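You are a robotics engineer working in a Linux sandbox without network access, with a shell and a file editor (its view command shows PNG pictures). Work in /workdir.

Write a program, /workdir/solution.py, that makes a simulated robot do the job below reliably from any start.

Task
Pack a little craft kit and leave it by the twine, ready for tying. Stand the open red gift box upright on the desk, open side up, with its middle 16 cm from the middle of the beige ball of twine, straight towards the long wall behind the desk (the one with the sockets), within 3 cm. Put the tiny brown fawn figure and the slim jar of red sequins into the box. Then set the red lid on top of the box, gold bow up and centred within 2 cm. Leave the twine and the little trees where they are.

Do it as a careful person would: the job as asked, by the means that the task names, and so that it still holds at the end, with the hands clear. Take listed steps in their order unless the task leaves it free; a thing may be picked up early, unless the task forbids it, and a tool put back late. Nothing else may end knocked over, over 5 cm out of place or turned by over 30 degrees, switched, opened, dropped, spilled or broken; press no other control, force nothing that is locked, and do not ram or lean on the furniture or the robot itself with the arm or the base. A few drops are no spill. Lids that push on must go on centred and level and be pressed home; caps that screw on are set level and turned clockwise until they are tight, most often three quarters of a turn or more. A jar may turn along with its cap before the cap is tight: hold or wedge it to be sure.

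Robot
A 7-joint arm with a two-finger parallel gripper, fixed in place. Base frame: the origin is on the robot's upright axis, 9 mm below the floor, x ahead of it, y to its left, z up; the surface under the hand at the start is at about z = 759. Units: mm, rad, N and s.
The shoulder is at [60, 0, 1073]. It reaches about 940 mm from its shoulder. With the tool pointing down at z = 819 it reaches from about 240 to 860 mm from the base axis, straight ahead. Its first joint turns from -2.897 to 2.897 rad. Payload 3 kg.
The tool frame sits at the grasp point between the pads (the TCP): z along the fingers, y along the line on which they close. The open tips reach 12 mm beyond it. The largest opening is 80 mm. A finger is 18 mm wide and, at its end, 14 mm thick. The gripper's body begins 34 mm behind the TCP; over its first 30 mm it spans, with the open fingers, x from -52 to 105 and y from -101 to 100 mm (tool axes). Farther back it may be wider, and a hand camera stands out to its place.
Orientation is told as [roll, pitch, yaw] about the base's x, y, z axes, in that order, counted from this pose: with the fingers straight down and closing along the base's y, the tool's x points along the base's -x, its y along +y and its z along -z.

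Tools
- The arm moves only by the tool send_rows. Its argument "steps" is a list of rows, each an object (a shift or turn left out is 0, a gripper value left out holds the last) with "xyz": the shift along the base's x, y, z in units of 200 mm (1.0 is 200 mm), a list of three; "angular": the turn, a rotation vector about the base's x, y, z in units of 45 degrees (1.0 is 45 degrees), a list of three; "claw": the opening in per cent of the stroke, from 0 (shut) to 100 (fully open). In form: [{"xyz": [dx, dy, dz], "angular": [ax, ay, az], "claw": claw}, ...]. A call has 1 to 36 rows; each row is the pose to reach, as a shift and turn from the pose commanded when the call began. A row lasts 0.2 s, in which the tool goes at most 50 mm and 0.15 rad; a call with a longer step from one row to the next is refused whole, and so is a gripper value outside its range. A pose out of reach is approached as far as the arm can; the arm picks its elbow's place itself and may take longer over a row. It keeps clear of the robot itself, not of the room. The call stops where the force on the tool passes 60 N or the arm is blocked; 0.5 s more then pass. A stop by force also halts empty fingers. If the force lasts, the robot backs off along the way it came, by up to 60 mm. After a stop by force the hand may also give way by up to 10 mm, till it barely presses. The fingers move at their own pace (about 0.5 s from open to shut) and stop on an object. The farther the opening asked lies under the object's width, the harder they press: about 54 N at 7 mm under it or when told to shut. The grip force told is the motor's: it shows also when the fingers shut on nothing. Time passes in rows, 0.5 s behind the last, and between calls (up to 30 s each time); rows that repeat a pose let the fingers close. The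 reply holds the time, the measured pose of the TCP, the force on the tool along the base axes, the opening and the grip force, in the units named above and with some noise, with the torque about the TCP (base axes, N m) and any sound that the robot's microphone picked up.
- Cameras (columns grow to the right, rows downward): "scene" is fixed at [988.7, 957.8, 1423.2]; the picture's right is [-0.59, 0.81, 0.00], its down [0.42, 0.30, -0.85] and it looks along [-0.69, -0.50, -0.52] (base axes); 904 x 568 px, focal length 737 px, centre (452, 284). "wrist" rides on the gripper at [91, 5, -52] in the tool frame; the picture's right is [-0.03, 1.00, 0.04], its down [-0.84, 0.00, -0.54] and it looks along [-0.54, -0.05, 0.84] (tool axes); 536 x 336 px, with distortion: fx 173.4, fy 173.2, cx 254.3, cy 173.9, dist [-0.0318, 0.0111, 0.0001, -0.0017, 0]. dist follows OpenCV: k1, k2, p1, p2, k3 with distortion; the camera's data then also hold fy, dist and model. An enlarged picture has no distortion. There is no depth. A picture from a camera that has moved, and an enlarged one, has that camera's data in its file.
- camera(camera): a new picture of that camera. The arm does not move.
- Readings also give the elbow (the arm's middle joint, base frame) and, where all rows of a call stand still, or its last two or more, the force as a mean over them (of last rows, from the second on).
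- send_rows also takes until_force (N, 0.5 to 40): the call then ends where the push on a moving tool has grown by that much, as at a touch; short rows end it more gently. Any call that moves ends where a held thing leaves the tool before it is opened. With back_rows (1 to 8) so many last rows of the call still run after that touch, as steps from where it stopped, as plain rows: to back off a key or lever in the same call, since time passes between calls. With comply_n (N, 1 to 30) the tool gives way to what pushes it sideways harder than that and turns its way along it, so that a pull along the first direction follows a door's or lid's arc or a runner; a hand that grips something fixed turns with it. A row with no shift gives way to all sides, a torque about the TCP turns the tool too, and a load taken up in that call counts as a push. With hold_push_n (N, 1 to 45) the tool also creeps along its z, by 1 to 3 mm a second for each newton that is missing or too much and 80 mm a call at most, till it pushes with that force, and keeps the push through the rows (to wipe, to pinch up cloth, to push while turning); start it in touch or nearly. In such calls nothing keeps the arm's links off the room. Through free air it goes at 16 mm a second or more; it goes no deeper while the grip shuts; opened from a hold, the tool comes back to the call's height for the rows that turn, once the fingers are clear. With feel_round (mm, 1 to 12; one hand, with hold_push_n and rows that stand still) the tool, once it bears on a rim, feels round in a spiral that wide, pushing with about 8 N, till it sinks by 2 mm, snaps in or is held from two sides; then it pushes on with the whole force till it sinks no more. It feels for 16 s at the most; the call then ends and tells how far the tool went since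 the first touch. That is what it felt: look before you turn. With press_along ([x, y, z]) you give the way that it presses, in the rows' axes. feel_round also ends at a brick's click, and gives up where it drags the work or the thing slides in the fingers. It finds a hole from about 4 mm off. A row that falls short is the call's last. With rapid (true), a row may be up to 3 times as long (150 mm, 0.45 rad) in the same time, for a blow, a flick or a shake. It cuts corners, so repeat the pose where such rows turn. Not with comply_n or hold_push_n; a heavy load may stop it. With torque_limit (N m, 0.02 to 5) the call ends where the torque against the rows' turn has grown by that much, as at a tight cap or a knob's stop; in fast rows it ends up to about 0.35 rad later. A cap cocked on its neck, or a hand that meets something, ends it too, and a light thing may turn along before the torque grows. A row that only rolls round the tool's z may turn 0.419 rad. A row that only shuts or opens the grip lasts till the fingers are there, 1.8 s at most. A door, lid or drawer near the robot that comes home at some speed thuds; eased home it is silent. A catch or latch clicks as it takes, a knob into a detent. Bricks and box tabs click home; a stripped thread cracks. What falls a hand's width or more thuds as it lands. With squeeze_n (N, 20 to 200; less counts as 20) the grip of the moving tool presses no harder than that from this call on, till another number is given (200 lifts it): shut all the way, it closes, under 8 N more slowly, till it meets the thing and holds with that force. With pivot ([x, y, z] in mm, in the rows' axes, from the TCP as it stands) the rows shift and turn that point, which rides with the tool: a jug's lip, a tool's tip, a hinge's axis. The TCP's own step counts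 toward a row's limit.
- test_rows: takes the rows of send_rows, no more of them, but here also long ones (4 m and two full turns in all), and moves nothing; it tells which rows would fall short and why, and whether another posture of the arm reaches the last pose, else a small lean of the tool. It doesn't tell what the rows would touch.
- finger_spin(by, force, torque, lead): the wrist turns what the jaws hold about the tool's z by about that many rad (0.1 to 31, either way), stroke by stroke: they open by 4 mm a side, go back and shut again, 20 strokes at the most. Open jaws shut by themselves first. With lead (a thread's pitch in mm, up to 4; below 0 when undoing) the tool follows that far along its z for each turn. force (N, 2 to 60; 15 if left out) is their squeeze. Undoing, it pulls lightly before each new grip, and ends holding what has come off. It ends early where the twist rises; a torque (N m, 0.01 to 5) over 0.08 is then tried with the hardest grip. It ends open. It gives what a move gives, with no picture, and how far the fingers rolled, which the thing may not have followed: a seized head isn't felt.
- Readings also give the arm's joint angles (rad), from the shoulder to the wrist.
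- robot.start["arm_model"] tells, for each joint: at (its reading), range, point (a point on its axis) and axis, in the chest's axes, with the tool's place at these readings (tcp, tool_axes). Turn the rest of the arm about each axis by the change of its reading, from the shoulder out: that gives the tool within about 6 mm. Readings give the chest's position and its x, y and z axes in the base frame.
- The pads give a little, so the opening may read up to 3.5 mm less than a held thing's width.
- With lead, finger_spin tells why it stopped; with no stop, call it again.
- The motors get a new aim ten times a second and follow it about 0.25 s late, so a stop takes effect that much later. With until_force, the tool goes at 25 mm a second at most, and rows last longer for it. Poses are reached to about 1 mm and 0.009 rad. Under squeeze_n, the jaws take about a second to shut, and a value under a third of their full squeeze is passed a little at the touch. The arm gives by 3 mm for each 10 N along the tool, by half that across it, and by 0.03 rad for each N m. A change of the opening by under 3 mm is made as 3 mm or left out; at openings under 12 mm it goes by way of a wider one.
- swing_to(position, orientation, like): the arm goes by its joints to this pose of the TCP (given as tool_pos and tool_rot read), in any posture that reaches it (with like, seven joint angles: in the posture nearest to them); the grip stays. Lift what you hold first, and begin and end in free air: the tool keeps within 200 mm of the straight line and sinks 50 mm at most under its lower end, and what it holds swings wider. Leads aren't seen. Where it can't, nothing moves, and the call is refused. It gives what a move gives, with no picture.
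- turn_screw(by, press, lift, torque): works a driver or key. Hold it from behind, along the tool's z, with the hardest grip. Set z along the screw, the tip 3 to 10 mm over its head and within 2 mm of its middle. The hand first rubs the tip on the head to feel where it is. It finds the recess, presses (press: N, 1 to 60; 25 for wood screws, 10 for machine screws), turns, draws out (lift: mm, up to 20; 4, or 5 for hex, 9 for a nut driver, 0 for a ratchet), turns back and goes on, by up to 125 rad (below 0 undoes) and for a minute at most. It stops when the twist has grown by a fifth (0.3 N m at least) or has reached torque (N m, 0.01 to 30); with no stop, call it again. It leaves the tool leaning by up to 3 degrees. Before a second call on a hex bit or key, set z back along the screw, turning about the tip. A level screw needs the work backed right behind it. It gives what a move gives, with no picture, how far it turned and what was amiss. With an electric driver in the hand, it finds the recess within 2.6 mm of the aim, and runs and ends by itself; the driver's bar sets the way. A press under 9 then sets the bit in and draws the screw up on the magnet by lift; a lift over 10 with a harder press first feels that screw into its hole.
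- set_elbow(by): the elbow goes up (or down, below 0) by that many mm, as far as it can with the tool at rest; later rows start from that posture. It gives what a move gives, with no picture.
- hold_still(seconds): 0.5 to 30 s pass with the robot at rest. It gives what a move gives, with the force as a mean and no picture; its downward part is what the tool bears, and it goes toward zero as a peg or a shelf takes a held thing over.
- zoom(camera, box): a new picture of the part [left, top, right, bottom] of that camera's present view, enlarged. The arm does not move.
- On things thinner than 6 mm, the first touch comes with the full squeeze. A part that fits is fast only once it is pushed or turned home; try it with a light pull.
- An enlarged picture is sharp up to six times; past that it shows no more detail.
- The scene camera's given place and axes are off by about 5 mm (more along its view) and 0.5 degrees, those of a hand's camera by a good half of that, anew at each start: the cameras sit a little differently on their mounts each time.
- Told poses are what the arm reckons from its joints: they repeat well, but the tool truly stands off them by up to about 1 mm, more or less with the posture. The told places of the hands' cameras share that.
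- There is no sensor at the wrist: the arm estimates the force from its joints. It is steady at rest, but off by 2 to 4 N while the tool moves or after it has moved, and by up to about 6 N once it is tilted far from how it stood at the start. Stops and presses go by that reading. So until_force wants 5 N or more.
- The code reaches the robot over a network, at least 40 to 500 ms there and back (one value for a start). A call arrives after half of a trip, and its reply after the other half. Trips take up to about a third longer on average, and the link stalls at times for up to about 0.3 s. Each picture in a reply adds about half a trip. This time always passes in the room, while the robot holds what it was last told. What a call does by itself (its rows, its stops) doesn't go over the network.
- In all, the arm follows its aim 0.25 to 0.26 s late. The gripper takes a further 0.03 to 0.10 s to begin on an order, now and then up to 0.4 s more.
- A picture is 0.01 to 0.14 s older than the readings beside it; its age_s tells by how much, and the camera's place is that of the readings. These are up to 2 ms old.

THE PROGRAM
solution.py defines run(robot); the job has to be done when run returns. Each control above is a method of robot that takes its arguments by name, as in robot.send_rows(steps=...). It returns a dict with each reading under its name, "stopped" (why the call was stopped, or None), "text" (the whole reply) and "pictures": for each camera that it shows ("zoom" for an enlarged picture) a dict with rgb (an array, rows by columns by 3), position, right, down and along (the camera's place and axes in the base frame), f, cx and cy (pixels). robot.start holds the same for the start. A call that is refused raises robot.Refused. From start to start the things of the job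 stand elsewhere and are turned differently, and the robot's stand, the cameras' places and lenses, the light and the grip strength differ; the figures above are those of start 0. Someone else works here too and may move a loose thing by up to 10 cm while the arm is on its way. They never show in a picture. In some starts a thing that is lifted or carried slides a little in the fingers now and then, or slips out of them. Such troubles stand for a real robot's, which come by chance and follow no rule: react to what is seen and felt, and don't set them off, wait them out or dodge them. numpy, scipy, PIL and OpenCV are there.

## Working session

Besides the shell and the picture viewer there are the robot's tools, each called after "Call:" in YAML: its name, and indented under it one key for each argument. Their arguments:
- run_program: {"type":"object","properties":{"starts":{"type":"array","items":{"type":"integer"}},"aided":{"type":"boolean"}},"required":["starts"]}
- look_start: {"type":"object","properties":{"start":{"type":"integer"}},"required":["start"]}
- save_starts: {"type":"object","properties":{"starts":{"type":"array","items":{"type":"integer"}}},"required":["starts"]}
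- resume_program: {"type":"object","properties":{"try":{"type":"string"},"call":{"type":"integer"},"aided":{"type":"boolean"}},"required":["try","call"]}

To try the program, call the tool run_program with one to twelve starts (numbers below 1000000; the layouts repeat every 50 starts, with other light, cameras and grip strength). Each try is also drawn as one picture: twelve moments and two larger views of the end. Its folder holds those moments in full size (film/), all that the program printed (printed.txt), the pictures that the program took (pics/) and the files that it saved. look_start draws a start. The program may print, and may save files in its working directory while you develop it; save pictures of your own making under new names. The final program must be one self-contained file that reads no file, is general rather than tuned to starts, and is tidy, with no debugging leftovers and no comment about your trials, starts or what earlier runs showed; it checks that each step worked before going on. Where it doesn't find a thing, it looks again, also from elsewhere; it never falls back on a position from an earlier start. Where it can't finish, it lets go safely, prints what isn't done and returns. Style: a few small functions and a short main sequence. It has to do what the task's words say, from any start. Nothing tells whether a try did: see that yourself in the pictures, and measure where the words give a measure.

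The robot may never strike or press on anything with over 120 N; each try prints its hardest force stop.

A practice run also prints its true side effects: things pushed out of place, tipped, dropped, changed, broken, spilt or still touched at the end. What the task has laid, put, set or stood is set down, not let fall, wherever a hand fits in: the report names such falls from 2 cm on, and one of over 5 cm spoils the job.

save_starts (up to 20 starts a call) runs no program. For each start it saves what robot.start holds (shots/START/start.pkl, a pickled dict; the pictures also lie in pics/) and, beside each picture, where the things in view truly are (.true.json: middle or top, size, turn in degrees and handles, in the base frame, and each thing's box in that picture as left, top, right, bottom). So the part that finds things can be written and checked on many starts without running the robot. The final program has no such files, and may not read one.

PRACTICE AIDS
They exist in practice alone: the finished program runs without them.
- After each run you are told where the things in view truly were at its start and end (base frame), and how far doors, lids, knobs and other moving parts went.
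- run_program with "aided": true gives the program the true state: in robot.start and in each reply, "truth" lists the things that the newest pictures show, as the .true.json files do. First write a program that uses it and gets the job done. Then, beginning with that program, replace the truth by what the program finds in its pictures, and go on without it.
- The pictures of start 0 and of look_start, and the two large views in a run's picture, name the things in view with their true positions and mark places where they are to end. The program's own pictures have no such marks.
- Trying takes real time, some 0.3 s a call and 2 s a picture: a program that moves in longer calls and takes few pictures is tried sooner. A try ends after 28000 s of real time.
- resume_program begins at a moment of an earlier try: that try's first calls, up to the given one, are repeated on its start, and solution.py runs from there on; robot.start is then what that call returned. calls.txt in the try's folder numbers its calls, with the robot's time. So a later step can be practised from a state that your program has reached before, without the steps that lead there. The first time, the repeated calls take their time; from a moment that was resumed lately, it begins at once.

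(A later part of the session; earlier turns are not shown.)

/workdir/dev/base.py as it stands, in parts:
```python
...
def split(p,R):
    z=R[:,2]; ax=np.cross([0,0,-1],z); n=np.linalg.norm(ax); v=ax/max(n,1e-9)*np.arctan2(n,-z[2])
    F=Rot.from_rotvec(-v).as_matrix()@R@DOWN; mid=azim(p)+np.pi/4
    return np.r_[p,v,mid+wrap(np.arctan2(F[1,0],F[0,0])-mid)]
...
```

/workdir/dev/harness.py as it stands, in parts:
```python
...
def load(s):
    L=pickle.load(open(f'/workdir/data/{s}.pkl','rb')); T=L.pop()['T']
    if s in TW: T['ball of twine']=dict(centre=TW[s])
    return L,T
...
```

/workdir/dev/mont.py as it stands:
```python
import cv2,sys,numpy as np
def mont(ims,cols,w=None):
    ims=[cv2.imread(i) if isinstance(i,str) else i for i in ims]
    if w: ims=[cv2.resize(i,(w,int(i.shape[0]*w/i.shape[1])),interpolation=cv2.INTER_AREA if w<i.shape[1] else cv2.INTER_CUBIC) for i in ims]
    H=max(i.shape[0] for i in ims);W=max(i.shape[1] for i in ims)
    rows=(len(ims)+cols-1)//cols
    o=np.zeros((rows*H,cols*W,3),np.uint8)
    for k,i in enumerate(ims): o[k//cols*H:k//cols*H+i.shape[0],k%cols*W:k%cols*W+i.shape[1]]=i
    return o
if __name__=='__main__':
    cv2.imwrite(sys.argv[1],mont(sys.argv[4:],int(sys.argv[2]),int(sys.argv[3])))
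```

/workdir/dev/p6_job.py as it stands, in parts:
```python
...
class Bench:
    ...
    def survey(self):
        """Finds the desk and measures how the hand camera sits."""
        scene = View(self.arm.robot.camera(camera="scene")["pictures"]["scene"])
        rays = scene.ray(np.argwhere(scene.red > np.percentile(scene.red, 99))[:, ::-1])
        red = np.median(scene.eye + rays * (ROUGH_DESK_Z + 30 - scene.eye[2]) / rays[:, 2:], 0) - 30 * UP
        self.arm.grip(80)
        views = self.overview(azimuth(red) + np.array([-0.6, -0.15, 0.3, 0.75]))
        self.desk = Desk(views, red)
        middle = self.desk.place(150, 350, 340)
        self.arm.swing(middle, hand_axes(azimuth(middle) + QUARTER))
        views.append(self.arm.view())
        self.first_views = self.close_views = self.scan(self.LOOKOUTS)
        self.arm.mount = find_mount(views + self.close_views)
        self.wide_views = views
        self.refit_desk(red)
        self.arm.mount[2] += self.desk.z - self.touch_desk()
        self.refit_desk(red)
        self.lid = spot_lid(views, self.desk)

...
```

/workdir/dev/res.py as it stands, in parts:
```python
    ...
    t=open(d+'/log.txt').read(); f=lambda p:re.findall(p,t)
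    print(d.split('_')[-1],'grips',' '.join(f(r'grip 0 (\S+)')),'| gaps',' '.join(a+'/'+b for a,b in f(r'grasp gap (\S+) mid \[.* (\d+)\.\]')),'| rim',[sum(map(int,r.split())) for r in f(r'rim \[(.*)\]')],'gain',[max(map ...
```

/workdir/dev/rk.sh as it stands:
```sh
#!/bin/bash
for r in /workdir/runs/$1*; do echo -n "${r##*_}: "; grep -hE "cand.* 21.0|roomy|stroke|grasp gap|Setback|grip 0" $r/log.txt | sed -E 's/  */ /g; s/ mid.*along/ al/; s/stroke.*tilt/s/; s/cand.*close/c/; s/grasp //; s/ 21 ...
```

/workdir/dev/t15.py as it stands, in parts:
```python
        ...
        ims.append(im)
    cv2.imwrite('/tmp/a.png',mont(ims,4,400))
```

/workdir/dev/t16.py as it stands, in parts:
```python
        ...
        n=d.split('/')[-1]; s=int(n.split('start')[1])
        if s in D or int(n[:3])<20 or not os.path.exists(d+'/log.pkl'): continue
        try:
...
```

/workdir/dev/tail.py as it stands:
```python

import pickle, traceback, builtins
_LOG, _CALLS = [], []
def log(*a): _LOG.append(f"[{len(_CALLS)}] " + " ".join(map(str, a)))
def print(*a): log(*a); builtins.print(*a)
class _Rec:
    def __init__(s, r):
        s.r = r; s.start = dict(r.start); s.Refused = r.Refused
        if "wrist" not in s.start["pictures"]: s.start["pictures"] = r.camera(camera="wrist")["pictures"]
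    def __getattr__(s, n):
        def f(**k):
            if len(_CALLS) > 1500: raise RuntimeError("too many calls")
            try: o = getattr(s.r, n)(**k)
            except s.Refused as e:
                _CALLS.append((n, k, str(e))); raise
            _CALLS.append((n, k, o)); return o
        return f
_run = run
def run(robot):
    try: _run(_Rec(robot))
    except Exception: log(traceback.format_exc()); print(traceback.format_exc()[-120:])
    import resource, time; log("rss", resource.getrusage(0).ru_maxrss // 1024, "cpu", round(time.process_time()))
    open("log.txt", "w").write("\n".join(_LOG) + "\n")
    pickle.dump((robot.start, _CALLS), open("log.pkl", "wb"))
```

```bash
cd /workdir/dev; ./rk.sh 048_start150; ./rk.sh 048_start151; grep -hE "\] lid \[|missed the lid" ../runs/048_start15[01]/log.txt ../runs/047_start72/log.txt | tr -s ' ' | tr '\n' ';'; cat > inbox.py <<'E'
import pickle,sys,glob,re,numpy as np,cv2
from mont import mont
ims=[]
for a in sys.argv[1:]:
  for d in sorted(glob.glob(f'/workdir/runs/{a}*')):
    g=re.findall(r'\[(\d+)\] gain',open(d+'/log.txt').read())
    if not g: continue
    st,C=pickle.load(open(d+'/log.pkl','rb')); i=int(g[-1])
    z=[c for c in C[:i] if c[0]=='zoom'][-2:]
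    k=int(np.argmax(list(map(int,re.findall(r' gain \[(.*)\]',open(d+'/log.txt').read())[-1].split()))))
    im=list(z[k][2]['pictures'].values())[0]['rgb'][...,::-1]; h,w=im.shape[:2]; im=np.ascontiguousarray(im[h//10:-h//10,w//2-2*h//5:w//2+2*h//5]); cv2.putText(im,d.split('start')[1],(5,40),0,1.3,(255,0,0),3); ims.append(im)
cv2.imwrite('/tmp/a.png',mont(ims,10,160))
E
python3 inbox.py 040 044 048
```

```text
start150: gap 12.2 al 0.99;grip 0 27.7;[211] c 0.66 [192 50 16.] 0.0;gap 4.4 al 0.55;gap 5.1 al 0.55;grip 0 0.0;[221] Setback: the fingers missed the fawn.;[270] c 0.45 [175 33 4.] 120.0;gap -5.6 al 0.09;gap -4.3 al 0.11;roomy [116 78 4.] [12.9];s 34.0 to [138 57 4.];grip 0 27.6;[338] c 0.44 [129 53 4.] 86.0;gap 3.5 al 0.93;gap 3.4 al 0.93;grip 0 17.6;grip 0 0.0;grip 0 17.6;[390] Setback: a thing slipped out of the fingers.;grip 0 0.0;[419] Setback: the fingers missed the lid.;grip 0 17.6;

start151: [248] c 0.47 [54 91 16.] 34.0;gap 5.6 al 0.20;gap 7.9 al 0.15;grip 0 5.5;grip 0 0.0;grip 0 0.0;[301] Setback: the fingers missed the lid.;grip 0 17.7;

[369] lid [673.5 264.9 787.5] -23.4;[381] lid [673.3 264.3 788.9] -23.3;[399] lid [674.5 264.7 787.6] -21.7;[411] lid [674.5 264.5 787.9] 158.2;[419] Setback: the fingers missed the lid.;[440] lid [593.8 210.5 787.9] -21.2;[452] lid [593.8 210.3 788.1] -21.2;[479] lid [459.3 518.7 860.1] 39.7;[279] lid [ 617.1 -222.9 777.3] -80.5;[293] lid [ 616.9 -223.1 777.3] 99.4;[301] Setback: the fingers missed the lid.;[310] lid [ 582.6 -164. 776.3] -81.9;[322] lid [ 582.5 -164.5 777.1] 99.1;[349] lid [643.9 118. 851.1] 5.1;[225] lid [495. 119. 772.8] 52.5;[239] lid [495.1 119.3 772.8] -127.6;[244] Setback: the fingers missed the lid.;[265] lid [550. 202.1 772. ] 53.4;[277] lid [549.8 202.2 772.3] 53.5;[302] lid [473.2 501.9 845.7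] -140.3;
```

View /tmp/a.png

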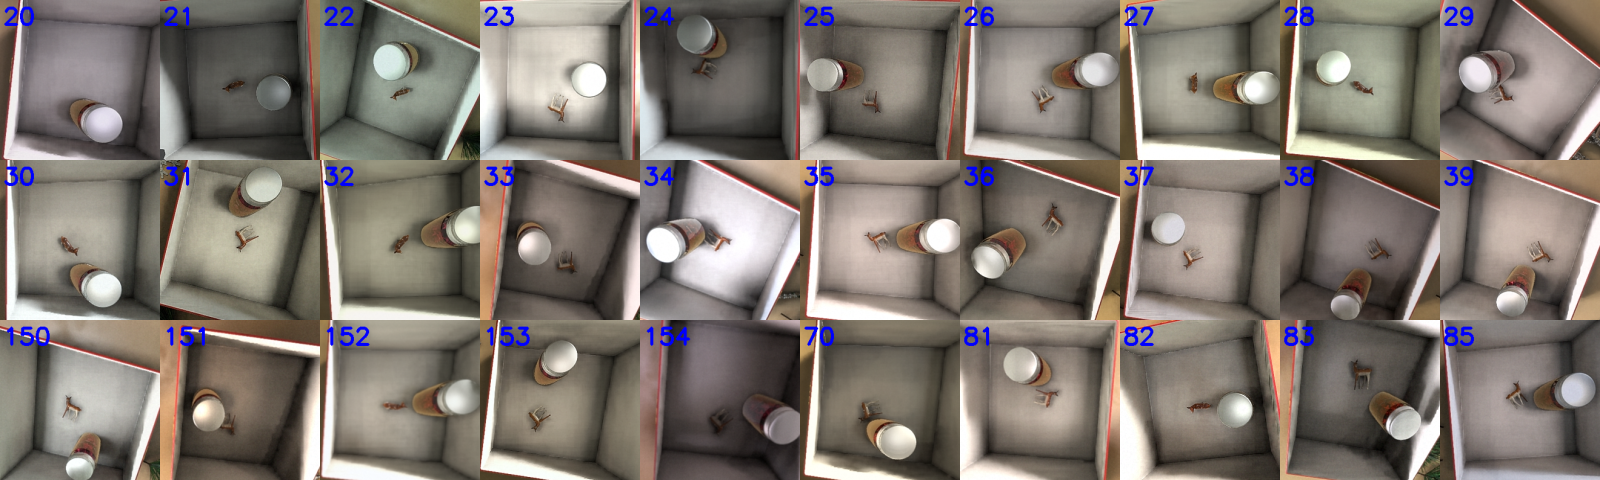

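```bash
cd /workdir/dev; cat build.py; wc -l p*.py; cat p1_view.py
```

```text
import glob,sys,re
src=''.join(open(f).read() for f in sorted(glob.glob('/workdir/dev/p[0-9]_*.py')))
if 'final' in sys.argv:
    src=''.join(l for l in src.splitlines(True) if not re.match(r'\s*(log\(|\w+\.dbg =)',l))
else:
    for a in sys.argv[1:]: src+='\n'+open(a).read()
    src+=open('/workdir/dev/tail.py').read()
open('/workdir/solution.py','w').write(src)
  287 p1_view.py
  167 p2_find.py
   40 p3_small.py
  251 p4_plan.py
   98 p5_arm.py
  480 p6_job.py
   11 pics.py
   59 plan0.py
 1393 total
"""Packs the craft kit: gift box beside the twine, jar and fawn into it, lid on top.

Lengths are in mm and angles in rad; places are in the robot's base frame.
"""
import itertools
from collections import namedtuple

import cv2
import numpy as np
from scipy import ndimage, optimize
from scipy.spatial.transform import Rotation

UP = np.array([0.0, 0.0, 1.0])
FINGERS_DOWN = np.diag([-1.0, 1.0, -1.0])
SHOULDER = np.array([60.0, 0.0, 1073.0])
QUARTER = np.pi / 2

BOX_HALF, BOX_HEIGHT, BOX_FLOOR = 64.0, 97.0, 4.0    # nominal sizes, where the fits begin
LID_HALF, LID_HEIGHT, LID_ROUNDING = 69.5, 29.5, 1.2

JAR_WIDTH, JAR_OPENING = 29.0, 46.0
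FAWN_LENGTH, FAWN_WIDTH, FAWN_OPENINGS = 21.0, 6.0, (42.0, 34.0)
GRIP_WIDTHS = {"box": (1.2, 8), "jar": (22, 34), "fawn": (1.5, 32), "lid": (12, 23)}
BOW_TURN = 0.11
CELL, WALL_GAP, LEAST_GAP = 2.5, 7.0, -4.0
ROUGH_DESK_Z = 759.0
TWINE_TO_BOX = 160.0
TRIES, STROKES = 8, 10

Square = namedtuple("Square", "top yaw half")
Lid = namedtuple("Lid", "top yaw tilt")    # yaw: across the flat ribbon; tilt: a level rotation vector
Small = namedtuple("Small", "middle yaw length width")    # its part to be gripped, seen from above
Grasp = namedtuple("Grasp", "place axes opening gap load")    # load: a block round the thing, in the tool frame


class Setback(Exception):
    """A thing was not found or a step did not work: look again and retry."""


# ---------------------------------------------------------------- geometry

def unit(v):
    return v / np.maximum(np.linalg.norm(v, axis=-1, keepdims=True), 1e-9)


def turn(rotvec):
    return Rotation.from_rotvec(rotvec).as_matrix()


def heading(yaw):
    return np.stack([np.cos(yaw), np.sin(yaw), np.zeros_like(yaw)], -1)


def yaw_of(v):
    return np.arctan2(v[..., 1], v[..., 0])


def azimuth(place):
    return yaw_of(place - SHOULDER)


def wrap(angle, period=2 * np.pi):
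    return (angle + period / 2) % period - period / 2


def apart(a, b):
    """Level distance between places."""
    return np.linalg.norm((a - b)[..., :2], axis=-1)


def at_height(point, z):
    return np.array([point[0], point[1], z])


def in_range(place, near, far):
    """The place, shifted towards or away from the shoulder till its level distance lies in a range."""
    distance = apart(place, SHOULDER)
    return place + (np.clip(distance, near, far) - distance) * heading(azimuth(place))


def grid(centre, half, step, yaw=0.0):
    """A level square of points; the first index runs along yaw, the second to its left."""
    ticks = np.arange(-half, half + step / 2, step)
    return centre + ticks[:, None, None] * heading(yaw) + ticks[:, None] * heading(yaw + QUARTER)


def ramp(value, none, full):
    return np.clip((value - none) / (full - none), 0, 1)


def peak(scores):
    return np.unravel_index(np.argmax(scores), scores.shape)


def strongest(found):
    return max(found, key=lambda pair: pair[0])


def search(merit, middle, spread, limit):
    """The parameters of highest merit: random draws, of which the best are refined."""
    random = np.random.default_rng(0)
    low, high = np.subtract(middle, limit), np.add(middle, limit)
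    choices = random.normal(middle, np.divide(limit, 2), (4000, len(middle))).clip(low, high)
    best = choices[np.argsort(-np.concatenate([merit(batch) for batch in np.split(choices, 20)]))[:24]]
    for scale in np.geomspace(1, 0.08, 14):
        near = random.normal(best, np.multiply(spread, scale), (30, *best.shape)).clip(low, high)
        choices = np.concatenate([best[None], near])
        best = choices[np.argmax([merit(batch) for batch in choices], 0), np.arange(24)]
    return best[[merit(best).argmax()]]


# ---------------------------------------------------------------- pictures

class View:
    """An undistorted picture with its camera and the colour measures that the finders use."""

    def __init__(self, picture):
        self.rgb = np.ascontiguousarray(picture["rgb"])
        self.f, self.centre = picture["f"], np.array([picture["cx"], picture["cy"]]) - 0.5
        self.eye = self.told_eye = np.array(picture["position"], float)
        self.axes = self.told_axes = np.array([picture[name] for name in ("right", "down", "along")])
        self.open = np.ones(self.rgb.shape[:2], bool)

    def correct(self, mount):
        """Applies the shift and turn by which the camera sits off its told place."""
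        self.eye = self.told_eye + mount[:3] @ self.told_axes
        self.axes = turn(mount[3:]) @ self.told_axes

    def hide(self, corners):
        """Marks the pixels that a convex part of the hand covers."""
        cover = np.zeros(self.open.shape, np.uint8)
        cv2.fillConvexPoly(cover, cv2.convexHull(self.pixel(corners).astype(np.int32)), 1)
        self.open &= cv2.dilate(cover, np.ones((7, 7))) == 0

    def pixel(self, points):
        local = (points - self.eye) @ self.axes.T
        return self.centre + self.f * local[..., :2] / np.maximum(local[..., 2:], 1)

    def ray(self, pixels):
        flat = (np.asarray(pixels) - self.centre) / self.f
        return unit(flat @ self.axes[:2] + self.axes[2])

    def sample(self, image, points, outside=0.0):
        """The image's values at a 2-D array of points."""
        pixels = self.pixel(points).astype(np.float32)
        return cv2.remap(np.asarray(image, np.float32), pixels, None, cv2.INTER_LINEAR, borderValue=outside)

    def channels(self):
        return cv2.split(cv2.GaussianBlur(self.rgb.astype(np.float32), (0, 0), 0.8))

    @property
    def light(self):
        return sum(self.channels()) + 30

    @property
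    def red(self):
        r, g, b = self.channels()
        return (r - 2 * g + b) / (r + g + b + 30)

    @property
    def warm(self):
        r, g, b = self.channels()
        return (r - b) / (r + g + b + 30)

    @property
    def rust(self):
        r, g, _ = self.channels()
        return (r - g) / (r + g + 20)

    @property
    def pale(self):
        return -np.minimum(np.abs(self.rust) + self.warm / 2, 0.3)

    def texture(self):
        spread = cv2.morphologyEx(np.log(cv2.merge(self.channels()) + 20), cv2.MORPH_GRADIENT, np.ones((3, 3))).max(-1)
        return cv2.blur(spread, (3, 3))

    def plain(self):
        """Pixels of bare desk or wall: neither dark nor red nor textured."""
        shade = cv2.erode(self.channels()[0], np.ones((3, 3)))
        return (shade > 0.33 * np.percentile(shade, 75)) & (self.red < 0.1) & (self.texture() < 0.16) & self.open

    def tint(self):
        """How much redder and how much yellower than the desk's wood the pixels are, as log ratios."""
        r, g, b = np.log(np.array(self.channels()) + 8)
        wood = self.open & (r - b > 0.25) & (r > g) & (g - b > 0.5 * (r - g))
        return [ratio - np.median(ratio[wood] if wood.any() else ratio) for ratio in (r - g, g - b)]

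    def tawny(self):
        """Votes from 0 to 1 for the orange-brown pixels that are no part of something large and red, nor of its glow."""
        redder, yellower = self.tint()
        _, labels, boxes, _ = cv2.connectedComponentsWithStats(cv2.dilate(np.uint8(redder > 0.13), np.ones((5, 5))))
        small = (labels == 0) | (boxes[:, 2:4].max(1) < 0.2 * self.f)[labels]
        muted = (cv2.dilate(redder, np.ones((7, 7))) < 0.65) & (yellower - redder < 0.4)
        sharp = cv2.dilate(self.texture(), np.ones((7, 7))) > 0.11
        votes = ramp(redder, 0.06, 0.16) * ramp(yellower, -0.2, -0.08) * ramp(redder + yellower, 0.06, 0.2)
        return votes * (small & muted & sharp)

    def crimson(self):
        return ramp(self.red, 0.04, 0.1) * (self.tint()[0] > 0)

    def gold(self):
        redder, yellower = self.tint()
        return (yellower > 0.22) & (np.abs(redder) < 0.12)

    def sequins(self):
        """Votes for speckled crimson with no gold near it, which the little parcels have."""
        parcels = ndimage.minimum_filter(self.gold(), int(0.012 * self.f))
        return self.crimson() * (self.texture() > 0.12) * ~ndimage.maximum_filter(parcels, int(0.16 * self.f))


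def blend(views, images, points, least=1):
    """Mean of the images at the points, over the views that see them (counted as `least` at least)."""
    total = sum(view.sample(image * view.open, points) for view, image in zip(views, images))
    return total / np.maximum(sum(view.sample(view.open, points) for view in views), least)


def matched_rays(views):
    """Features seen in two views: the views' indices and the two rays of each."""
    sift = cv2.SIFT_create(contrastThreshold=0.02)
    found = [sift.detectAndCompute(view.rgb, view.open.astype(np.uint8)) for view in views]
    pairs, rays = [], []
    for i, j in itertools.combinations(range(len(views)), 2):
        if np.linalg.norm(views[i].eye - views[j].eye) < 40 or min(len(found[k][0]) for k in (i, j)) < 2:
            continue
        for best, second in cv2.BFMatcher().knnMatch(found[i][1], found[j][1], k=2):
            if best.distance < 0.75 * second.distance:
                pairs.append((i, j))
                rays.append([views[k].ray(np.array(found[k][0][n].pt) - 0.25)
                             for k, n in ((i, best.queryIdx), (j, best.trainIdx))])
    if len(pairs) < 50:
        raise Setback("too little to see on the desk")
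    return np.array(pairs), np.array(rays)


def find_mount(views):
    """The hand camera's mounting error: the one that lets matched rays meet."""
    pairs, rays = matched_rays(views)
    eyes = np.array([view.told_eye for view in views])[pairs]
    axes = np.array([view.axes for view in views])[pairs]
    local = np.einsum("nkij,nkj->nki", axes, rays)
    usual = np.array([3, 3, 5, 0.005, 0.005, 0.005])

    def misses(mount):
        start = eyes + mount[:3] @ axes
        way = np.einsum("nki,nkij->nkj", local @ turn(mount[3:]), axes)
        return np.sum(unit(np.cross(way[:, 0], way[:, 1])) * (start[:, 0] - start[:, 1]), 1)

    sound = np.abs(misses(np.zeros(6))) < 20
    fit = optimize.least_squares(lambda x: np.r_[misses(x * usual)[sound], x], np.zeros(6),
                                 loss="cauchy", f_scale=1.5)
    return fit.x * usual


def edge_rays(view, image, points, normals, reach):
    """Near each point of an outline, the ray to where the image falls off most steeply outward, and that fall."""
    offsets = np.linspace(-reach, reach, 41)
    probes = points + offsets[:, None, None, None] * normals
    profiles = view.sample(np.where(view.open, image, np.nan), probes.reshape(41, -1, 3), np.nan)
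    profiles = ndimage.gaussian_filter(profiles.reshape(probes.shape[:3]), (1, 0, 1), truncate=2)
    falls = profiles[:-8] - profiles[8:]
    return points + offsets[falls.argmax(0) + 4, None] * normals - view.eye, falls.max(0)


def fit_outline(views, images, outline, guess, spread, least_fall, reaches=(20, 8, 4)):
    """Tunes an outline's parameters until it lies on the images' edges.

    outline(parameters, eye) gives its points and their outward normals, side by side.
    Returns the parameters and whether each side, as far as it is in sight, lies on an edge.
    """
    def misses(parameters, edges):
        found = []
        for view, (rays, falls) in zip(views, edges):
            points, normals = outline(parameters, view.eye)
            hits = view.eye + rays * (points - view.eye)[..., 2:] / rays[..., 2:]
            found.append(np.where(falls > least_fall, np.sum((hits - points) * normals, -1), 50))
        return np.array(found)

    best = np.array(guess, float)
    for reach in reaches:
        edges = [edge_rays(view, image, *outline(best, view.eye), reach) for view, image in zip(views, images)]
        best = optimize.least_squares(lambda p: np.r_[misses(p, edges).ravel() * 6 / reach, (p - guess) / spread],
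                                      best, x_scale=spread, loss="cauchy", max_nfev=40).x
    on_edge = (np.abs(misses(best, edges)) < reaches[-1] / 2).any(0).sum(1)
    in_sight = np.isfinite([falls for _, falls in edges]).any(0).sum(1)
    fit_outline.dbg = (on_edge + 5) / np.maximum(in_sight, 1)
    return best, on_edge.sum() > 30 and (on_edge + 5 > 0.55 * in_sight).all()
```

```bash
cd /workdir/dev; cat p2_find.py
```

```text
# ---------------------------------------------------------------- finding things

class Desk:
    """The desk top. Its frame starts at the near corner by the wall: along the wall, off it, up."""

    def __init__(self, views, inside):
        tan = [view.warm * view.light for view in views]
        tan = [np.clip(image / np.percentile(image, 85), 0, 1.2) for image in tan]
        (self.yaw, self.z, near, right, left), fits = fit_outline(
            views, tan, self.outline, self.rough_edges(views, tan, inside), [0.05, 12, 30, 30, 30], 0.1, (40, 20, 10))
        if not fits:
            raise Setback("the desk's edges were not found")
        along, leftward = heading(self.yaw), heading(self.yaw + QUARTER)
        beyond = [grid((near + 200) * along + side * leftward + self.z * UP, 60, 10) for side in (left + 90, right - 90)]
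        pale = [blend(views, [np.log(view.light) - 10 * view.warm for view in views], points).mean() for points in beyond]
        self.to_wall, side = (leftward, left) if pale[0] > pale[1] else (-leftward, right)
        self.depth = left - right
        self.corner = near * along + side * leftward + self.z * UP
        self.axes = np.array([along, -self.to_wall, UP])

    @staticmethod
    def rough_edges(views, tan, inside):
        """The strongest straight edge this side of a place on the desk, and the two that run away from it."""
        points = grid(inside, 1100, 6)
        plans = [view.sample(np.where(view.open, image, np.nan), points, np.nan) for view, image in zip(views, tan)]
        slopes = np.stack(np.gradient(plans, axis=(1, 2)), -1)
        slopes /= np.maximum(np.linalg.norm(slopes, axis=-1, keepdims=True), 0.25)
        slope = np.ma.masked_invalid(slopes).mean(0).filled(0)

        def edge(yaw, region):
            inward = heading(yaw)
            cells = ((inside - points[region]) @ inward / 6).astype(int).clip(0)
            rise = ndimage.uniform_filter1d(np.bincount(cells, slope[region] @ inward[:2])[1:], 3)
            rise -= ndimage.median_filter(rise, 15).clip(0)
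            Desk.dbg = [*getattr(Desk, "dbg", [9])[-1:], rise.max() / rise[np.abs(np.arange(len(rise)) - rise.argmax()) > 7].max()]
            return rise.max(), yaw, inside @ inward - 6 * (rise.argmax() + 1.5)

        _, yaw, near = max(edge(azimuth(inside) + off, apart(points, inside) < 1000) for off in np.arange(-0.9, 0.9, 0.02))
        strip = np.abs(points @ heading(yaw) - near - 225) < 225
        return [yaw, inside[2], near, edge(yaw + QUARTER, strip)[2], -edge(yaw - QUARTER, strip)[2]]

    @staticmethod
    def outline(parameters, eye):
        yaw, z, near, right, left = parameters
        along, leftward = heading(yaw), heading(yaw + QUARTER)
        share = np.linspace(0.03, 0.97, 50)[:, None]
        sides = [near * along + (right + share * (left - right)) * leftward]
        sides += [(near + 450 * share) * along + side * leftward for side in (right, left)]
        return np.array(sides) + z * UP, np.array([-along, -leftward, leftward])[:, None]

    def place(self, along, off_wall, height=0.0):
        return self.corner + np.array([along, off_wall, height]) @ self.axes

    def local(self, points):
        return (points - self.corner) @ self.axes.T

    def holds(self, points):
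        local = self.local(points)
        return (local[..., 0] > 0) & (local[..., 1] > 0) & (local[..., 1] < self.depth)


def spot_square(views, images, desk, height, half, band):
    """The square at this height over the desk across whose four sides the images fall off most, with that fall."""
    step, found = 3, []
    side, reach = int(2 * half / step) - 4, round(half / step)
    points = grid(desk.place(300, desk.depth / 2, height), 500, step)
    plan = blend(views, images, points)
    for yaw in np.arange(0, QUARTER, 0.05):
        turned = grid(points.mean((0, 1)), 500, step, yaw)
        image = ndimage.map_coordinates(plan, np.moveaxis((turned - points[0, 0])[..., :2] / step, -1, 0), order=1)
        drops = []
        for axis, sign in itertools.product((0, 1), (1, -1)):
            strip = ndimage.uniform_filter(image, np.roll([band, side], axis))
            inner, outer = (np.roll(strip, sign * (reach + k * (band // 2 + 1)), axis) for k in (-1, 1))
            drops.append(inner - outer)
        score = (np.min(drops, 0) + np.mean(drops, 0) / 2) * desk.holds(turned)
        found.append((score.max(), Square(turned[peak(score)], yaw, half)))
    return strongest(found)


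def square_outline(parameters, eye):
    x, y, z, yaw, half = parameters
    normals = heading(yaw + QUARTER * np.arange(4))[:, None]
    share = np.linspace(-0.85, 0.85, 30)[:, None]
    return [x, y, z] + half * (normals + share * np.cross(UP, normals)), normals


def lid_outline(parameters, eye):
    """The lid's silhouette: the lower edge of the sides that face the eye, else the upper one."""
    points, normals = square_outline(parameters, eye)
    facing = np.sum((eye - points) * normals, -1, keepdims=True) > 0
    return points - np.where(facing, LID_HEIGHT * UP, LID_ROUNDING * (UP + normals / 2)), normals


def fit_square(views, images, outline, guess):
    """The square near the guess whose outline lies on the images' edges, if there is one."""
    (x, y, z, yaw, half), fits = fit_outline(views, images, outline, [*guess.top, guess.yaw, guess.half],
                                             [15, 15, 5, 0.2, 3], 0.04)
    if fits and abs(half - guess.half) < 6 and abs(z - guess.top[2]) < 12:
        return Square(np.array([x, y, z]), yaw, half)
    return None


def spot_box(views, desk):
    return spot_square(views, [-view.warm for view in views], desk, BOX_HEIGHT, BOX_HALF, 3)[1]


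def fit_box(views, guess):
    """The inner edge of the box's rim, where the pale lining ends."""
    box = fit_square(views, [view.pale for view in views], square_outline, guess)
    if box is None:
        raise Setback("the open box was not found")
    return box


def spot_lid(views, desk):
    red = [view.red.clip(0, 0.25) for view in views]
    return strongest(spot_square(views, red, desk, height, LID_HALF + 3, 5) for height in (15, 55, 95))[1]


def fit_lid(views, guess):
    """The lid's top, level or not: a red square on which the ribbon and the bow make a cross."""
    points = grid(np.zeros(3), 62, 4).reshape(-1, 3)
    bow = (np.abs(points[:, 0]) < 48) & (np.abs(points[:, 1]) < 22)
    cross = (np.abs(points[:, 0]) < 8) | bow & (np.abs(points[:, 1]) < 12)
    points[bow] = points[bow] @ turn(-BOW_TURN * UP) + np.outer(np.abs(points[bow, 0]) > 16, 13 * UP)
    weights = np.where(cross, -1 / cross.sum(), 1 / np.sum(~cross))
    red = [cv2.GaussianBlur(ramp(view.red, 0.02, 0.18), (0, 0), 3) for view in views]

    def merit(choices):
        axes = turn(choices[:, 4:] @ np.eye(2, 3)) @ turn(np.outer(choices[:, 3], UP))
        return blend(views, red, choices[:, None, :3] + points @ axes.transpose(0, 2, 1)) @ weights

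    best = search(merit, [*guess.top, 0, 0, 0], [10, 10, 10, 0.2, 0.15, 0.15], [60, 60, 50, 4, 1, 1])
    best = search(merit, best[0], [2, 2, 3, 0.03, 0.06, 0.06], [8, 8, 16, 0.15, 0.4, 0.4])
    log("lidfit %.2f" % merit(best)[0], best[0].round(2).tolist())
    if merit(best)[0] < 0.6:
        raise Setback("the lid was not found")
    return Lid(best[0, :3], best[0, 3], np.r_[best[0, 4:], 0])


def lies_level(lid, height):
    return abs(lid.top[2] - height) < 9 and np.linalg.norm(lid.tilt) < 0.15


def fit_held_lid(view, taken):
    """The lid in the hand as the view shows it or, where glare hides its edges, as it was taken."""
    return fit_square([view], [view.red.clip(0, 0.45)], lid_outline, taken) or taken


def spot_twine(views, desk, centre, half, step):
    """The top of the ball of twine: a small dark hole with a light ring round it in every view."""
    ring = np.round(13 / step * heading(np.arange(12) * np.pi / 6)[:, :2]).astype(int)
    lights = [np.where(view.open, np.log(view.light), np.nan) for view in views]
    levels = np.array([grid(at_height(centre, desk.z + height), half, step) for height in np.arange(60, 84, 1.5 * step)])
    scores = []
    for points in levels:
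        plans = [cv2.GaussianBlur(view.sample(light, points, np.nan), (0, 0), 2 / step) for view, light in zip(views, lights)]
        holes = np.array([np.min([np.roll(plan, shift, (0, 1)) for shift in ring], 0) - plan for plan in plans])
        mean = np.nansum(np.tanh(1.2 * holes), 0) / np.maximum(np.isfinite(holes).sum(0), min(len(views), 3))
        scores.append(mean * desk.holds(points))
    spot_twine.dbg = np.max(scores), np.max(np.array(scores) * (apart(levels, levels[peak(np.array(scores))]) > 20))
    if np.max(scores) < 0.2:
        raise Setback("the twine was not found")
    return levels[peak(np.array(scores))]
```

```bash
cd /workdir/dev; cat p3_small.py
```

```text
def best_bar(plan, weight, points, length, width):
    """The round-ended bar that stands out most in a plan: its contrast and the bar."""
    step = apart(points[0, 0], points[0, 1])
    offsets = grid(np.zeros(3), step * np.ceil((length / 2 + 8) / step), step, yaw_of(points[1, 0] - points[0, 0]))
    found = []
    for yaw in np.arange(0, np.pi, 0.1 if length > width else 4):
        beyond = np.maximum(np.abs(offsets @ heading(yaw)) - (length - width) / 2, 0)
        outside = np.hypot(beyond, offsets @ heading(yaw + QUARTER)) - width / 2
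        bar, ring = np.clip(0.5 - outside / step, 0, 1), np.clip(3.5 - np.abs(outside - 4), 0, 1)
        score = cv2.filter2D(plan, -1, bar / bar.sum() - ring / ring.sum()) * weight
        found.append((score.max(), Small(points[peak(score)], yaw, length, width)))
    return strongest(found)


def spot_fawn(views, floor, allowed):
    """The fawn's body, lying, standing or on top of something: a short tawny bar."""
    tawny = [view.tawny() for view in views]
    return strongest(best_bar(blend(views, tawny, points, 2), allowed, points, FAWN_LENGTH, FAWN_WIDTH)
                     for points in (floor + height * UP for height in (4, 16, 28)))


def spot_jar(views, floor, allowed):
    """The standing jar's cap, a grey disc over a column of crimson, or the lying jar, a bar of speckled crimson."""
    crimson = [view.crimson() for view in views]
    step, cap, axis = apart(floor[0, 0], floor[0, 1]), floor + 75 * UP, floor + JAR_WIDTH / 2 * UP
    column = np.min([ndimage.gaussian_filter(blend(views, crimson, floor + height * UP), 6 / step) for height in (12, 40)], 0)
    grey = blend(views, [ramp(np.abs(view.warm), 0.105, 0.035) for view in views], cap)
    sequins = blend(views, [view.sequins() for view in views], axis, 2)
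    return strongest([best_bar(grey, ramp(column, 0, 0.3) * allowed, cap, JAR_WIDTH, JAR_WIDTH),
                      best_bar(sequins, allowed, axis, 60, 26)])


def cap_yaw(views, jar):
    """The way in which a lying jar's grey, ribbed cap points."""
    ribbed = [ramp(np.abs(view.warm), 0.105, 0.035) * (view.texture() > 0.08) for view in views]
    log("cap", [blend(views, ribbed, grid(jar.middle + 38 * heading(yaw), 9, 1, yaw)).mean().round(2) for yaw in (jar.yaw, jar.yaw + np.pi)])
    return max(jar.yaw, jar.yaw + np.pi,
               key=lambda yaw: blend(views, ribbed, grid(jar.middle + 38 * heading(yaw), 9, 1, yaw)).mean())
```

```bash
cd /workdir/dev; cat p4_plan.py
```

```text
# ---------------------------------------------------------------- planning a grasp

def hand_axes(yaw, lean=(0.0, 0.0, 0.0)):
    """The tool's axes with the fingers down, turned by yaw and leant along a level vector by its length."""
    return turn(np.cross(lean, UP)) @ turn(np.multiply.outer(yaw, UP)) @ FINGERS_DOWN


def handy_yaw(yaw, place, period):
    """Of the yaws that differ by the period, the one that suits the wrist best at a place."""
    easy = azimuth(place) + 0.6
    return easy + wrap(yaw - easy, period)


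def hand_blocks(opening):
    """The hand as blocks in the tool frame, each with its 2 x 2 x 2 corners."""
    def block(front, back, ys):
        return np.array([[[(x, y, z) for y in ys] for x, z in edge] for edge in (front, back)], float)

    def slab(half, z, back_half, back_z, ys):
        return block([(-half, z), (half, z)], [(-back_half, back_z), (back_half, back_z)], ys)

    finger = [(9, 12, 9, -6, (0, 15)), (9, -6, 10, -14, (6, 20)), (10, -14, 10.5, -34, (8, 26))]
    fingers = [slab(*size, side * (opening / 2 + np.array(ys))) for *size, ys in finger for side in (1, -1)]
    body = [slab(18, -34, 19, -39, (-96, 96)), slab(19, -39, 27, -105, (-102, 102))]
    bracket = block([(-53, -45), (-30, -45)], [(-53, -82), (-30, -82)], (-16, 16))
    stalk = block([(28, -90), (82, -68)], [(32, -100), (86, -78)], (-5, 5))
    camera = block([(77, -63), (97, -50)], [(90, -83), (110, -70)], (-12, 12))
    return fingers + body + [bracket, stalk, camera, slab(40, -110, 40, -148, (-90, -20))]


def hand_balls(opening, *loads):
    """The surface of the hand and of blocks that it holds, as rows of x, y, z and radius."""
    balls = [[0, 0, z, 45] for z in range(-130, -240, -25)]
    for corners in [*hand_blocks(opening), *loads]:
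        lengths = [np.linalg.norm(np.diff(corners, axis=axis), axis=-1).max() for axis in range(3)]
        points = ndimage.zoom(corners, [*(np.ceil(np.divide(lengths, 11)) + 1) / 2, 1], order=1, mode="nearest")
        points[1:-1, 1:-1, 1:-1] = np.nan
        balls += [[*point, 0] for point in points[np.isfinite(points[..., 0])]]
    return np.array(balls, np.float32)


def wrist_of(place, axes):
    """The wrist joint's place and axis for tool poses."""
    along = axes[..., 2]
    flange = place - 207 * along
    axis = unit(np.cross(along, SHOULDER - flange))
    return flange + 88 * np.cross(axis, along), axis


def posture(place, axes):
    """The joint angles, roughly, that give tool poses with the elbow up, and the span from shoulder to wrist."""
    wrist, axis = wrist_of(place, axes)
    span, way = np.linalg.norm(wrist - SHOULDER, axis=-1), unit(wrist - SHOULDER)
    upper, fore = (np.arccos(np.clip((link ** 2 + span ** 2 - other ** 2) / (2 * link * span), -1, 1)) + crank
                   for link, other, crank in ((327, 393, 0.255), (393, 327, 0.212)))
    bend = np.arccos(np.sum(axes[..., 2] * way, -1)) - fore
    twist = np.arctan2(np.sum(axis * axes[..., 0], -1), np.sum(axis * axes[..., 1], -1))
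    twist = wrap(twist + np.pi / 4) - np.pi / 4
    return [yaw_of(way), np.arccos(way[..., 2]) - upper, 0.0, upper + fore, 0.0, bend, twist], span


def overreach(place, axes, twist_range=2.65):
    """By how much tool poses lie beyond the ranges of the elbow, the wrist and the last joint."""
    (*_, bend, twist), span = posture(place, axes)
    excess = [span - 717, 260 - span, 100 * (-0.4 - bend), 100 * (np.abs(twist + np.pi / 4) - twist_range)]
    return np.maximum(excess, 0).sum(0)


def carve_heights(views, desk, floor):
    """How high things stand on a grid of the desk: up to where a view sees past them onto a bare surface."""
    plain = [view.plain().astype(np.float32) for view in views]
    heights, overhang = np.zeros(floor.shape[:2]), np.ones(floor.shape[:2], bool)
    for height in np.arange(CELL, 140, CELL):
        filled = sum(view.sample(image, floor + height * UP) for view, image in zip(views, plain)) < 0.5
        heights[filled & ((height < 30) | (heights > height - 1.5 * CELL))] = height
        overhang &= filled | (height < 100)
    heights = ndimage.grey_closing(heights, 3)
    heights[ndimage.binary_opening(overhang, iterations=8)] = np.inf
    return np.where(desk.holds(floor + 6 * desk.to_wall), heights, 0)


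class Room:
    """Distances to the wall and to what stands on a grid of the desk."""

    def __init__(self, desk, floor, heights):
        self.desk, self.origin = desk, floor[0, 0]
        solid = np.arange(0, 160, CELL) < heights[..., None]
        self.field = CELL * (ndimage.distance_transform_edt(~solid) - ndimage.distance_transform_edt(solid))

    def distance(self, points):
        cells = np.rint((points - self.origin) / CELL).astype(int)
        nearest = cells.clip(0, np.array(self.field.shape) - 1)
        things = self.field[tuple(np.moveaxis(nearest, -1, 0))] + CELL * np.abs(cells - nearest)[..., :2].max(-1)
        return np.minimum(things, (self.desk.corner - points) @ self.desk.to_wall + WALL_GAP)

    def clearance(self, place, axes, balls):
        """The least gap round the hand and wrist for each pose. The finger tips may come near the desk."""
        points = place[:, None] + balls[:, :3] @ axes.transpose(0, 2, 1)
        over_desk = (points[..., 2] - self.desk.z) * np.where(balls[:, 2] > -10, 8, 1)
        hand = np.minimum(self.distance(points), over_desk) - balls[:, 3]
        wrist, axis = wrist_of(place, axes)
        hub = np.min([self.distance(wrist + along * axis) for along in (-10, 40, 85)], 0) - 55
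        return np.minimum(hand.min(1), hub)


def plan_grasp(room, thing, opening, roll_cost):
    """The pose in reach that grips the thing squarely and deeply, with room round the hand.

    The jar is taken with the finger tips, so that it reaches far down into the box.
    The standing fawn is taken by its flanks, else by its ends: pinched aslant, it may shoot out.
    """
    balls, height = hand_balls(opening), thing.middle[2] - room.desk.z
    depth = 6 if thing.width > FAWN_WIDTH else max(13 - height, 1)
    on_its_feet = thing.width == FAWN_WIDTH and height > 10

    def poses(choices):
        yaw, lean_x, lean_y, aside, beyond, along = choices.T
        axes = hand_axes(yaw, np.c_[lean_x, lean_y, 0 * yaw])
        held = thing.middle + np.outer(along, heading(thing.yaw))
        return held - np.einsum("nij,nj->ni", axes, np.c_[aside, 0 * yaw, beyond]), axes

    def merit(choices):
        place, axes = poses(choices)
        gap = room.clearance(place, axes, balls)
        off = np.einsum("ni,nij->nj", thing.middle - place, axes) - [0, 0, depth]
        lengthwise = np.abs(axes[..., 1] @ heading(thing.yaw))
        askew = lengthwise ** 2 * (thing.length - thing.width)
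        too_wide = np.maximum(thing.width + lengthwise * (thing.length - thing.width) + 12 - opening, 0)
        unsafe = np.interp(askew, [0, 3, 4.6, 6, 10, 14], [0, 0.8, 2, 9, 9, 6]) if on_its_feet else 0.25 * askew
        return (2 * np.minimum(gap, 4) + 0.4 * np.minimum(gap, 12) - 5 * (overreach(place, axes) + too_wide)
                - unsafe - off ** 2 @ [0.12, 0.3, 0.06] * (1 + askew / 15)
                - roll_cost * axes[:, 2, 1] ** 2 - 8 * (1 + axes[:, 2, 2]))

    place, axes = poses(search(merit, [0, 0, 0, 0, 5, 0], [0.25, 0.15, 0.15, 3, 3, 3],
                               [7, 0.9, 0.9, 6.5, 5.5, (thing.length - thing.width) / 2]))
    gap = room.clearance(place, axes, balls)[0] - 3 * overreach(place, axes)[0]
    log("grasp gap %.1f" % gap, "mid", ((thing.middle - place[0]) @ axes[0]).round(), "lean %.0f roll %.2f along %.2f" % (np.degrees(np.arccos(-axes[0, 2, 2])), axes[0, 2, 1], abs(axes[0, :, 1] @ heading(thing.yaw))))
    edges = [thing.length * heading(thing.yaw), thing.width * heading(thing.yaw + QUARTER), height * UP]
    corners = thing.middle + (np.moveaxis(np.indices((2, 2, 2)), 0, -1) - [0.5, 0.5, 1]) @ edges
    return Grasp(place[0], axes[0], opening, gap, (corners - place[0]) @ axes[0])


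def plan_lift(room, grasp, towards):
    """Two places by which a gripped thing leaves the clutter and the desk's edges, keeping as low as it can."""
    balls = hand_balls(grasp.opening, grasp.load)
    shifts = [np.clip(apart(towards, grasp.place) - 150, 0, 250) * heading(yaw_of(towards - grasp.place)),
              np.maximum([130, 200, 0] - room.desk.local(grasp.place), 0) @ room.desk.axes]
    for lift, shift in itertools.product((25, 45, 70, 100, 135), shifts):
        way = np.linspace(grasp.place + lift * UP, grasp.place + shift + 135 * UP, 40)
        if room.clearance(way, np.array([grasp.axes] * 40), balls).min() > 4:
            break
    log("lift", lift, shift.round())
    return way[[0, -1]]


def plan_release(floor, heights, box, thing, grasp):
    """The pose that brings a gripped thing as far down into the box as the hand can go.

    A round thing stays upright and goes near a side, to leave room for the next.
    """
    upright = thing.length == thing.width
    balls, held = hand_balls(grasp.opening), (thing.middle - grasp.place) @ grasp.axes
    tops = floor[..., 2] + 3 + cv2.dilate(heights, cv2.getStructuringElement(cv2.MORPH_ELLIPSE, (5, 5)))

    def poses(choices):
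        yaw, lean_x, lean_y, x, y = choices.T
        axes = turn(np.outer(yaw, UP)) @ grasp.axes if upright else hand_axes(yaw, np.c_[lean_x, lean_y, 0 * yaw])
        place = at_height(box.top, thing.middle[2] - 2) + np.c_[x, y, 0 * x] @ turn(-box.yaw * UP) - axes @ held
        points = place[:, None] + balls[:, :3] @ axes.transpose(0, 2, 1)
        cells = np.rint((points - floor[0, 0]) / CELL).astype(int).clip(0, len(floor) - 1)
        rise = np.max(tops[cells[..., 0], cells[..., 1]] + balls[:, 3] - points[..., 2], 1).clip(0)
        return place + np.outer(rise, UP), axes, rise

    def merit(choices):
        place, axes, rise = poses(choices)
        aside = np.linalg.norm(choices[:, 3:], axis=1) * (0.2 if upright else -0.05)
        return aside - rise - 3 * overreach(place + 100 * UP, axes, 2.3) + axes[..., 0] @ grasp.axes[:, 0]

    play = box.half - 0.9 * thing.length
    place, axes, rise = poses(search(merit, np.zeros(5), [0.25, 0.1, 0.1, 10, 10], [7, 0.5, 0.5, play, play]))
    log("release rise", rise.round(1), "z", axes[0, :, 2].round(2), ((place[0] + axes[0] @ held - box.top) @ turn(box.yaw * UP)).round())
    return grasp._replace(place=place[0], axes=axes[0])


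def roomy_spot(room, thing, opening):
    """A place, a short free way from the thing, where the hand would have room to take it."""
    balls = hand_balls(opening)

    def merit(choices):
        yaw, lean_x, lean_y, x, y = choices.T
        axes, shift = hand_axes(yaw, np.c_[lean_x, lean_y, 0 * yaw]), np.c_[x, y, 0 * x]
        place = (thing.middle + shift - 4 * axes[..., 2]) * [1, 1, 0] + (room.desk.z + 17) * UP
        way = room.distance(thing.middle + np.linspace(0.3, 1, 6)[:, None, None] * shift).min(0)
        return (np.minimum(room.clearance(place, axes, balls), 12) - 3 * overreach(place, axes)
                + np.minimum(way, 16) - 0.03 * np.hypot(x, y) - 0.07 * shift @ room.desk.to_wall - 8 * (1 + axes[:, 2, 2]))

    best = search(merit, np.zeros(5), [0.25, 0.15, 0.15, 15, 15], [7, 0.9, 0.9, 110, 110])[0]
    log("roomy", room.desk.local(thing.middle + [*best[3:], 0]).round(), merit(best[None]).round(1) - 16)
    return thing.middle + [*best[3:], 0]


def plan_stroke(room, thing, goal, foot, up):
    """The first and last place and the axes of a stroke that pushes a thing towards a goal with the jar's foot.

    The middle of that foot and the jar's axis are given in the tool frame.
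    """
    rim = foot + turn(np.outer(np.arange(0, 2 * np.pi, 0.2), up)) @ (JAR_WIDTH / 2 * unit(np.cross(up, [0, 1, 0])))
    shaft = [[*(foot + height * up), JAR_WIDTH / 2] for height in (15, 30, 45)]
    balls = np.vstack([hand_balls(JAR_WIDTH), np.c_[rim, np.zeros(len(rim))], shaft])

    def poses(choices):
        yaw, lean_x, lean_y, course, behind, length = choices.T
        axes, way = hand_axes(yaw, np.c_[lean_x, lean_y, 0 * yaw]), heading(course)
        rims = rim @ axes.transpose(0, 2, 1)
        place = (thing.middle - axes @ foot) * [1, 1, 0] + np.outer(room.desk.z + 1.5 - rims[..., 2].min(1), UP)
        front = rims[np.arange(len(rims)), np.einsum("nki,ni->nk", rims, way).argmax(1), 2] - rims[..., 2].min(1)
        return place - behind[:, None] * way, place + (length[:, None] - 22) * way, axes, front

    def merit(choices):
        first, last, axes, front = poses(choices)
        pushed = thing.middle + choices[:, 5:] * heading(choices[:, 3])
        gap = np.min([room.clearance(first, axes, balls), room.clearance(last, axes, balls), room.distance(pushed) - 10], 0)
        merit.dbg = gap, overreach(first, axes), front
        return (2 * np.minimum(gap, 6) - 3 * overreach(first, axes) - 0.25 * apart(pushed, goal)
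                + 0.15 * np.minimum(room.distance(pushed), 40)
                - 1.5 * np.maximum(front, 1.5) + 20 * (axes @ up)[:, 2] + 0.4 * choices[:, 4])

    best = search(merit, [0, 0, 0, yaw_of(goal - thing.middle), 28, 30], [0.25, 0.15, 0.15, 0.25, 3, 10], [7, 1, 1, 1.4, 6, 14])
    first, last, axes, _ = poses(best)
    log("stroke", best[0].round(2), merit(best).round(1), np.round(merit.dbg, 1).ravel(), "tilt", np.degrees(np.arccos((axes @ up)[0, 2])).round(), "to", room.desk.local(thing.middle + best[0, 5] * heading(best[0, 3])).round())
    if room.clearance(first, axes, balls)[0] - 3 * overreach(first, axes)[0] < -1:
        raise Setback("there is no room to push the fawn")
    return first[0], last[0], axes[0]


def plan_lid(room, lid, box):
    """The hand's axes for taking the lid by its knot, and the turn that squares it with the box, leaning only for reach."""
    balls, knot = hand_balls(40), lid.top + 14 * UP
    over_box = box.top + 70 * UP + 15 * heading(azimuth(box.top))
    plans = []
    for side, lean, quarters in itertools.product((0, np.pi), (0, 0.15, -0.15, 0.3, -0.3), range(4)):
        yaw, twist = lid.yaw + BOW_TURN + side, wrap(box.yaw - lid.yaw + quarters * QUARTER)
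        axes = hand_axes(yaw, lean * heading(yaw))
        turned = turn(twist * UP) @ axes
        strain = overreach(np.array([knot, knot, over_box]), np.array([axes, turned, turned]), 2.3).sum()
        awkward = 20 * abs(lean) + abs(twist) + abs(wrap(yaw + twist - azimuth(box.top)))
        plans.append((min(room.clearance(knot[None], axes[None], balls)[0], 15) - 3 * strain - awkward, (axes, twist)))
    log("lid plan %.1f" % strongest(plans)[0], strongest(plans)[1][0][:, 2].round(2), round(strongest(plans)[1][1], 2))
    return strongest(plans)[1]
```

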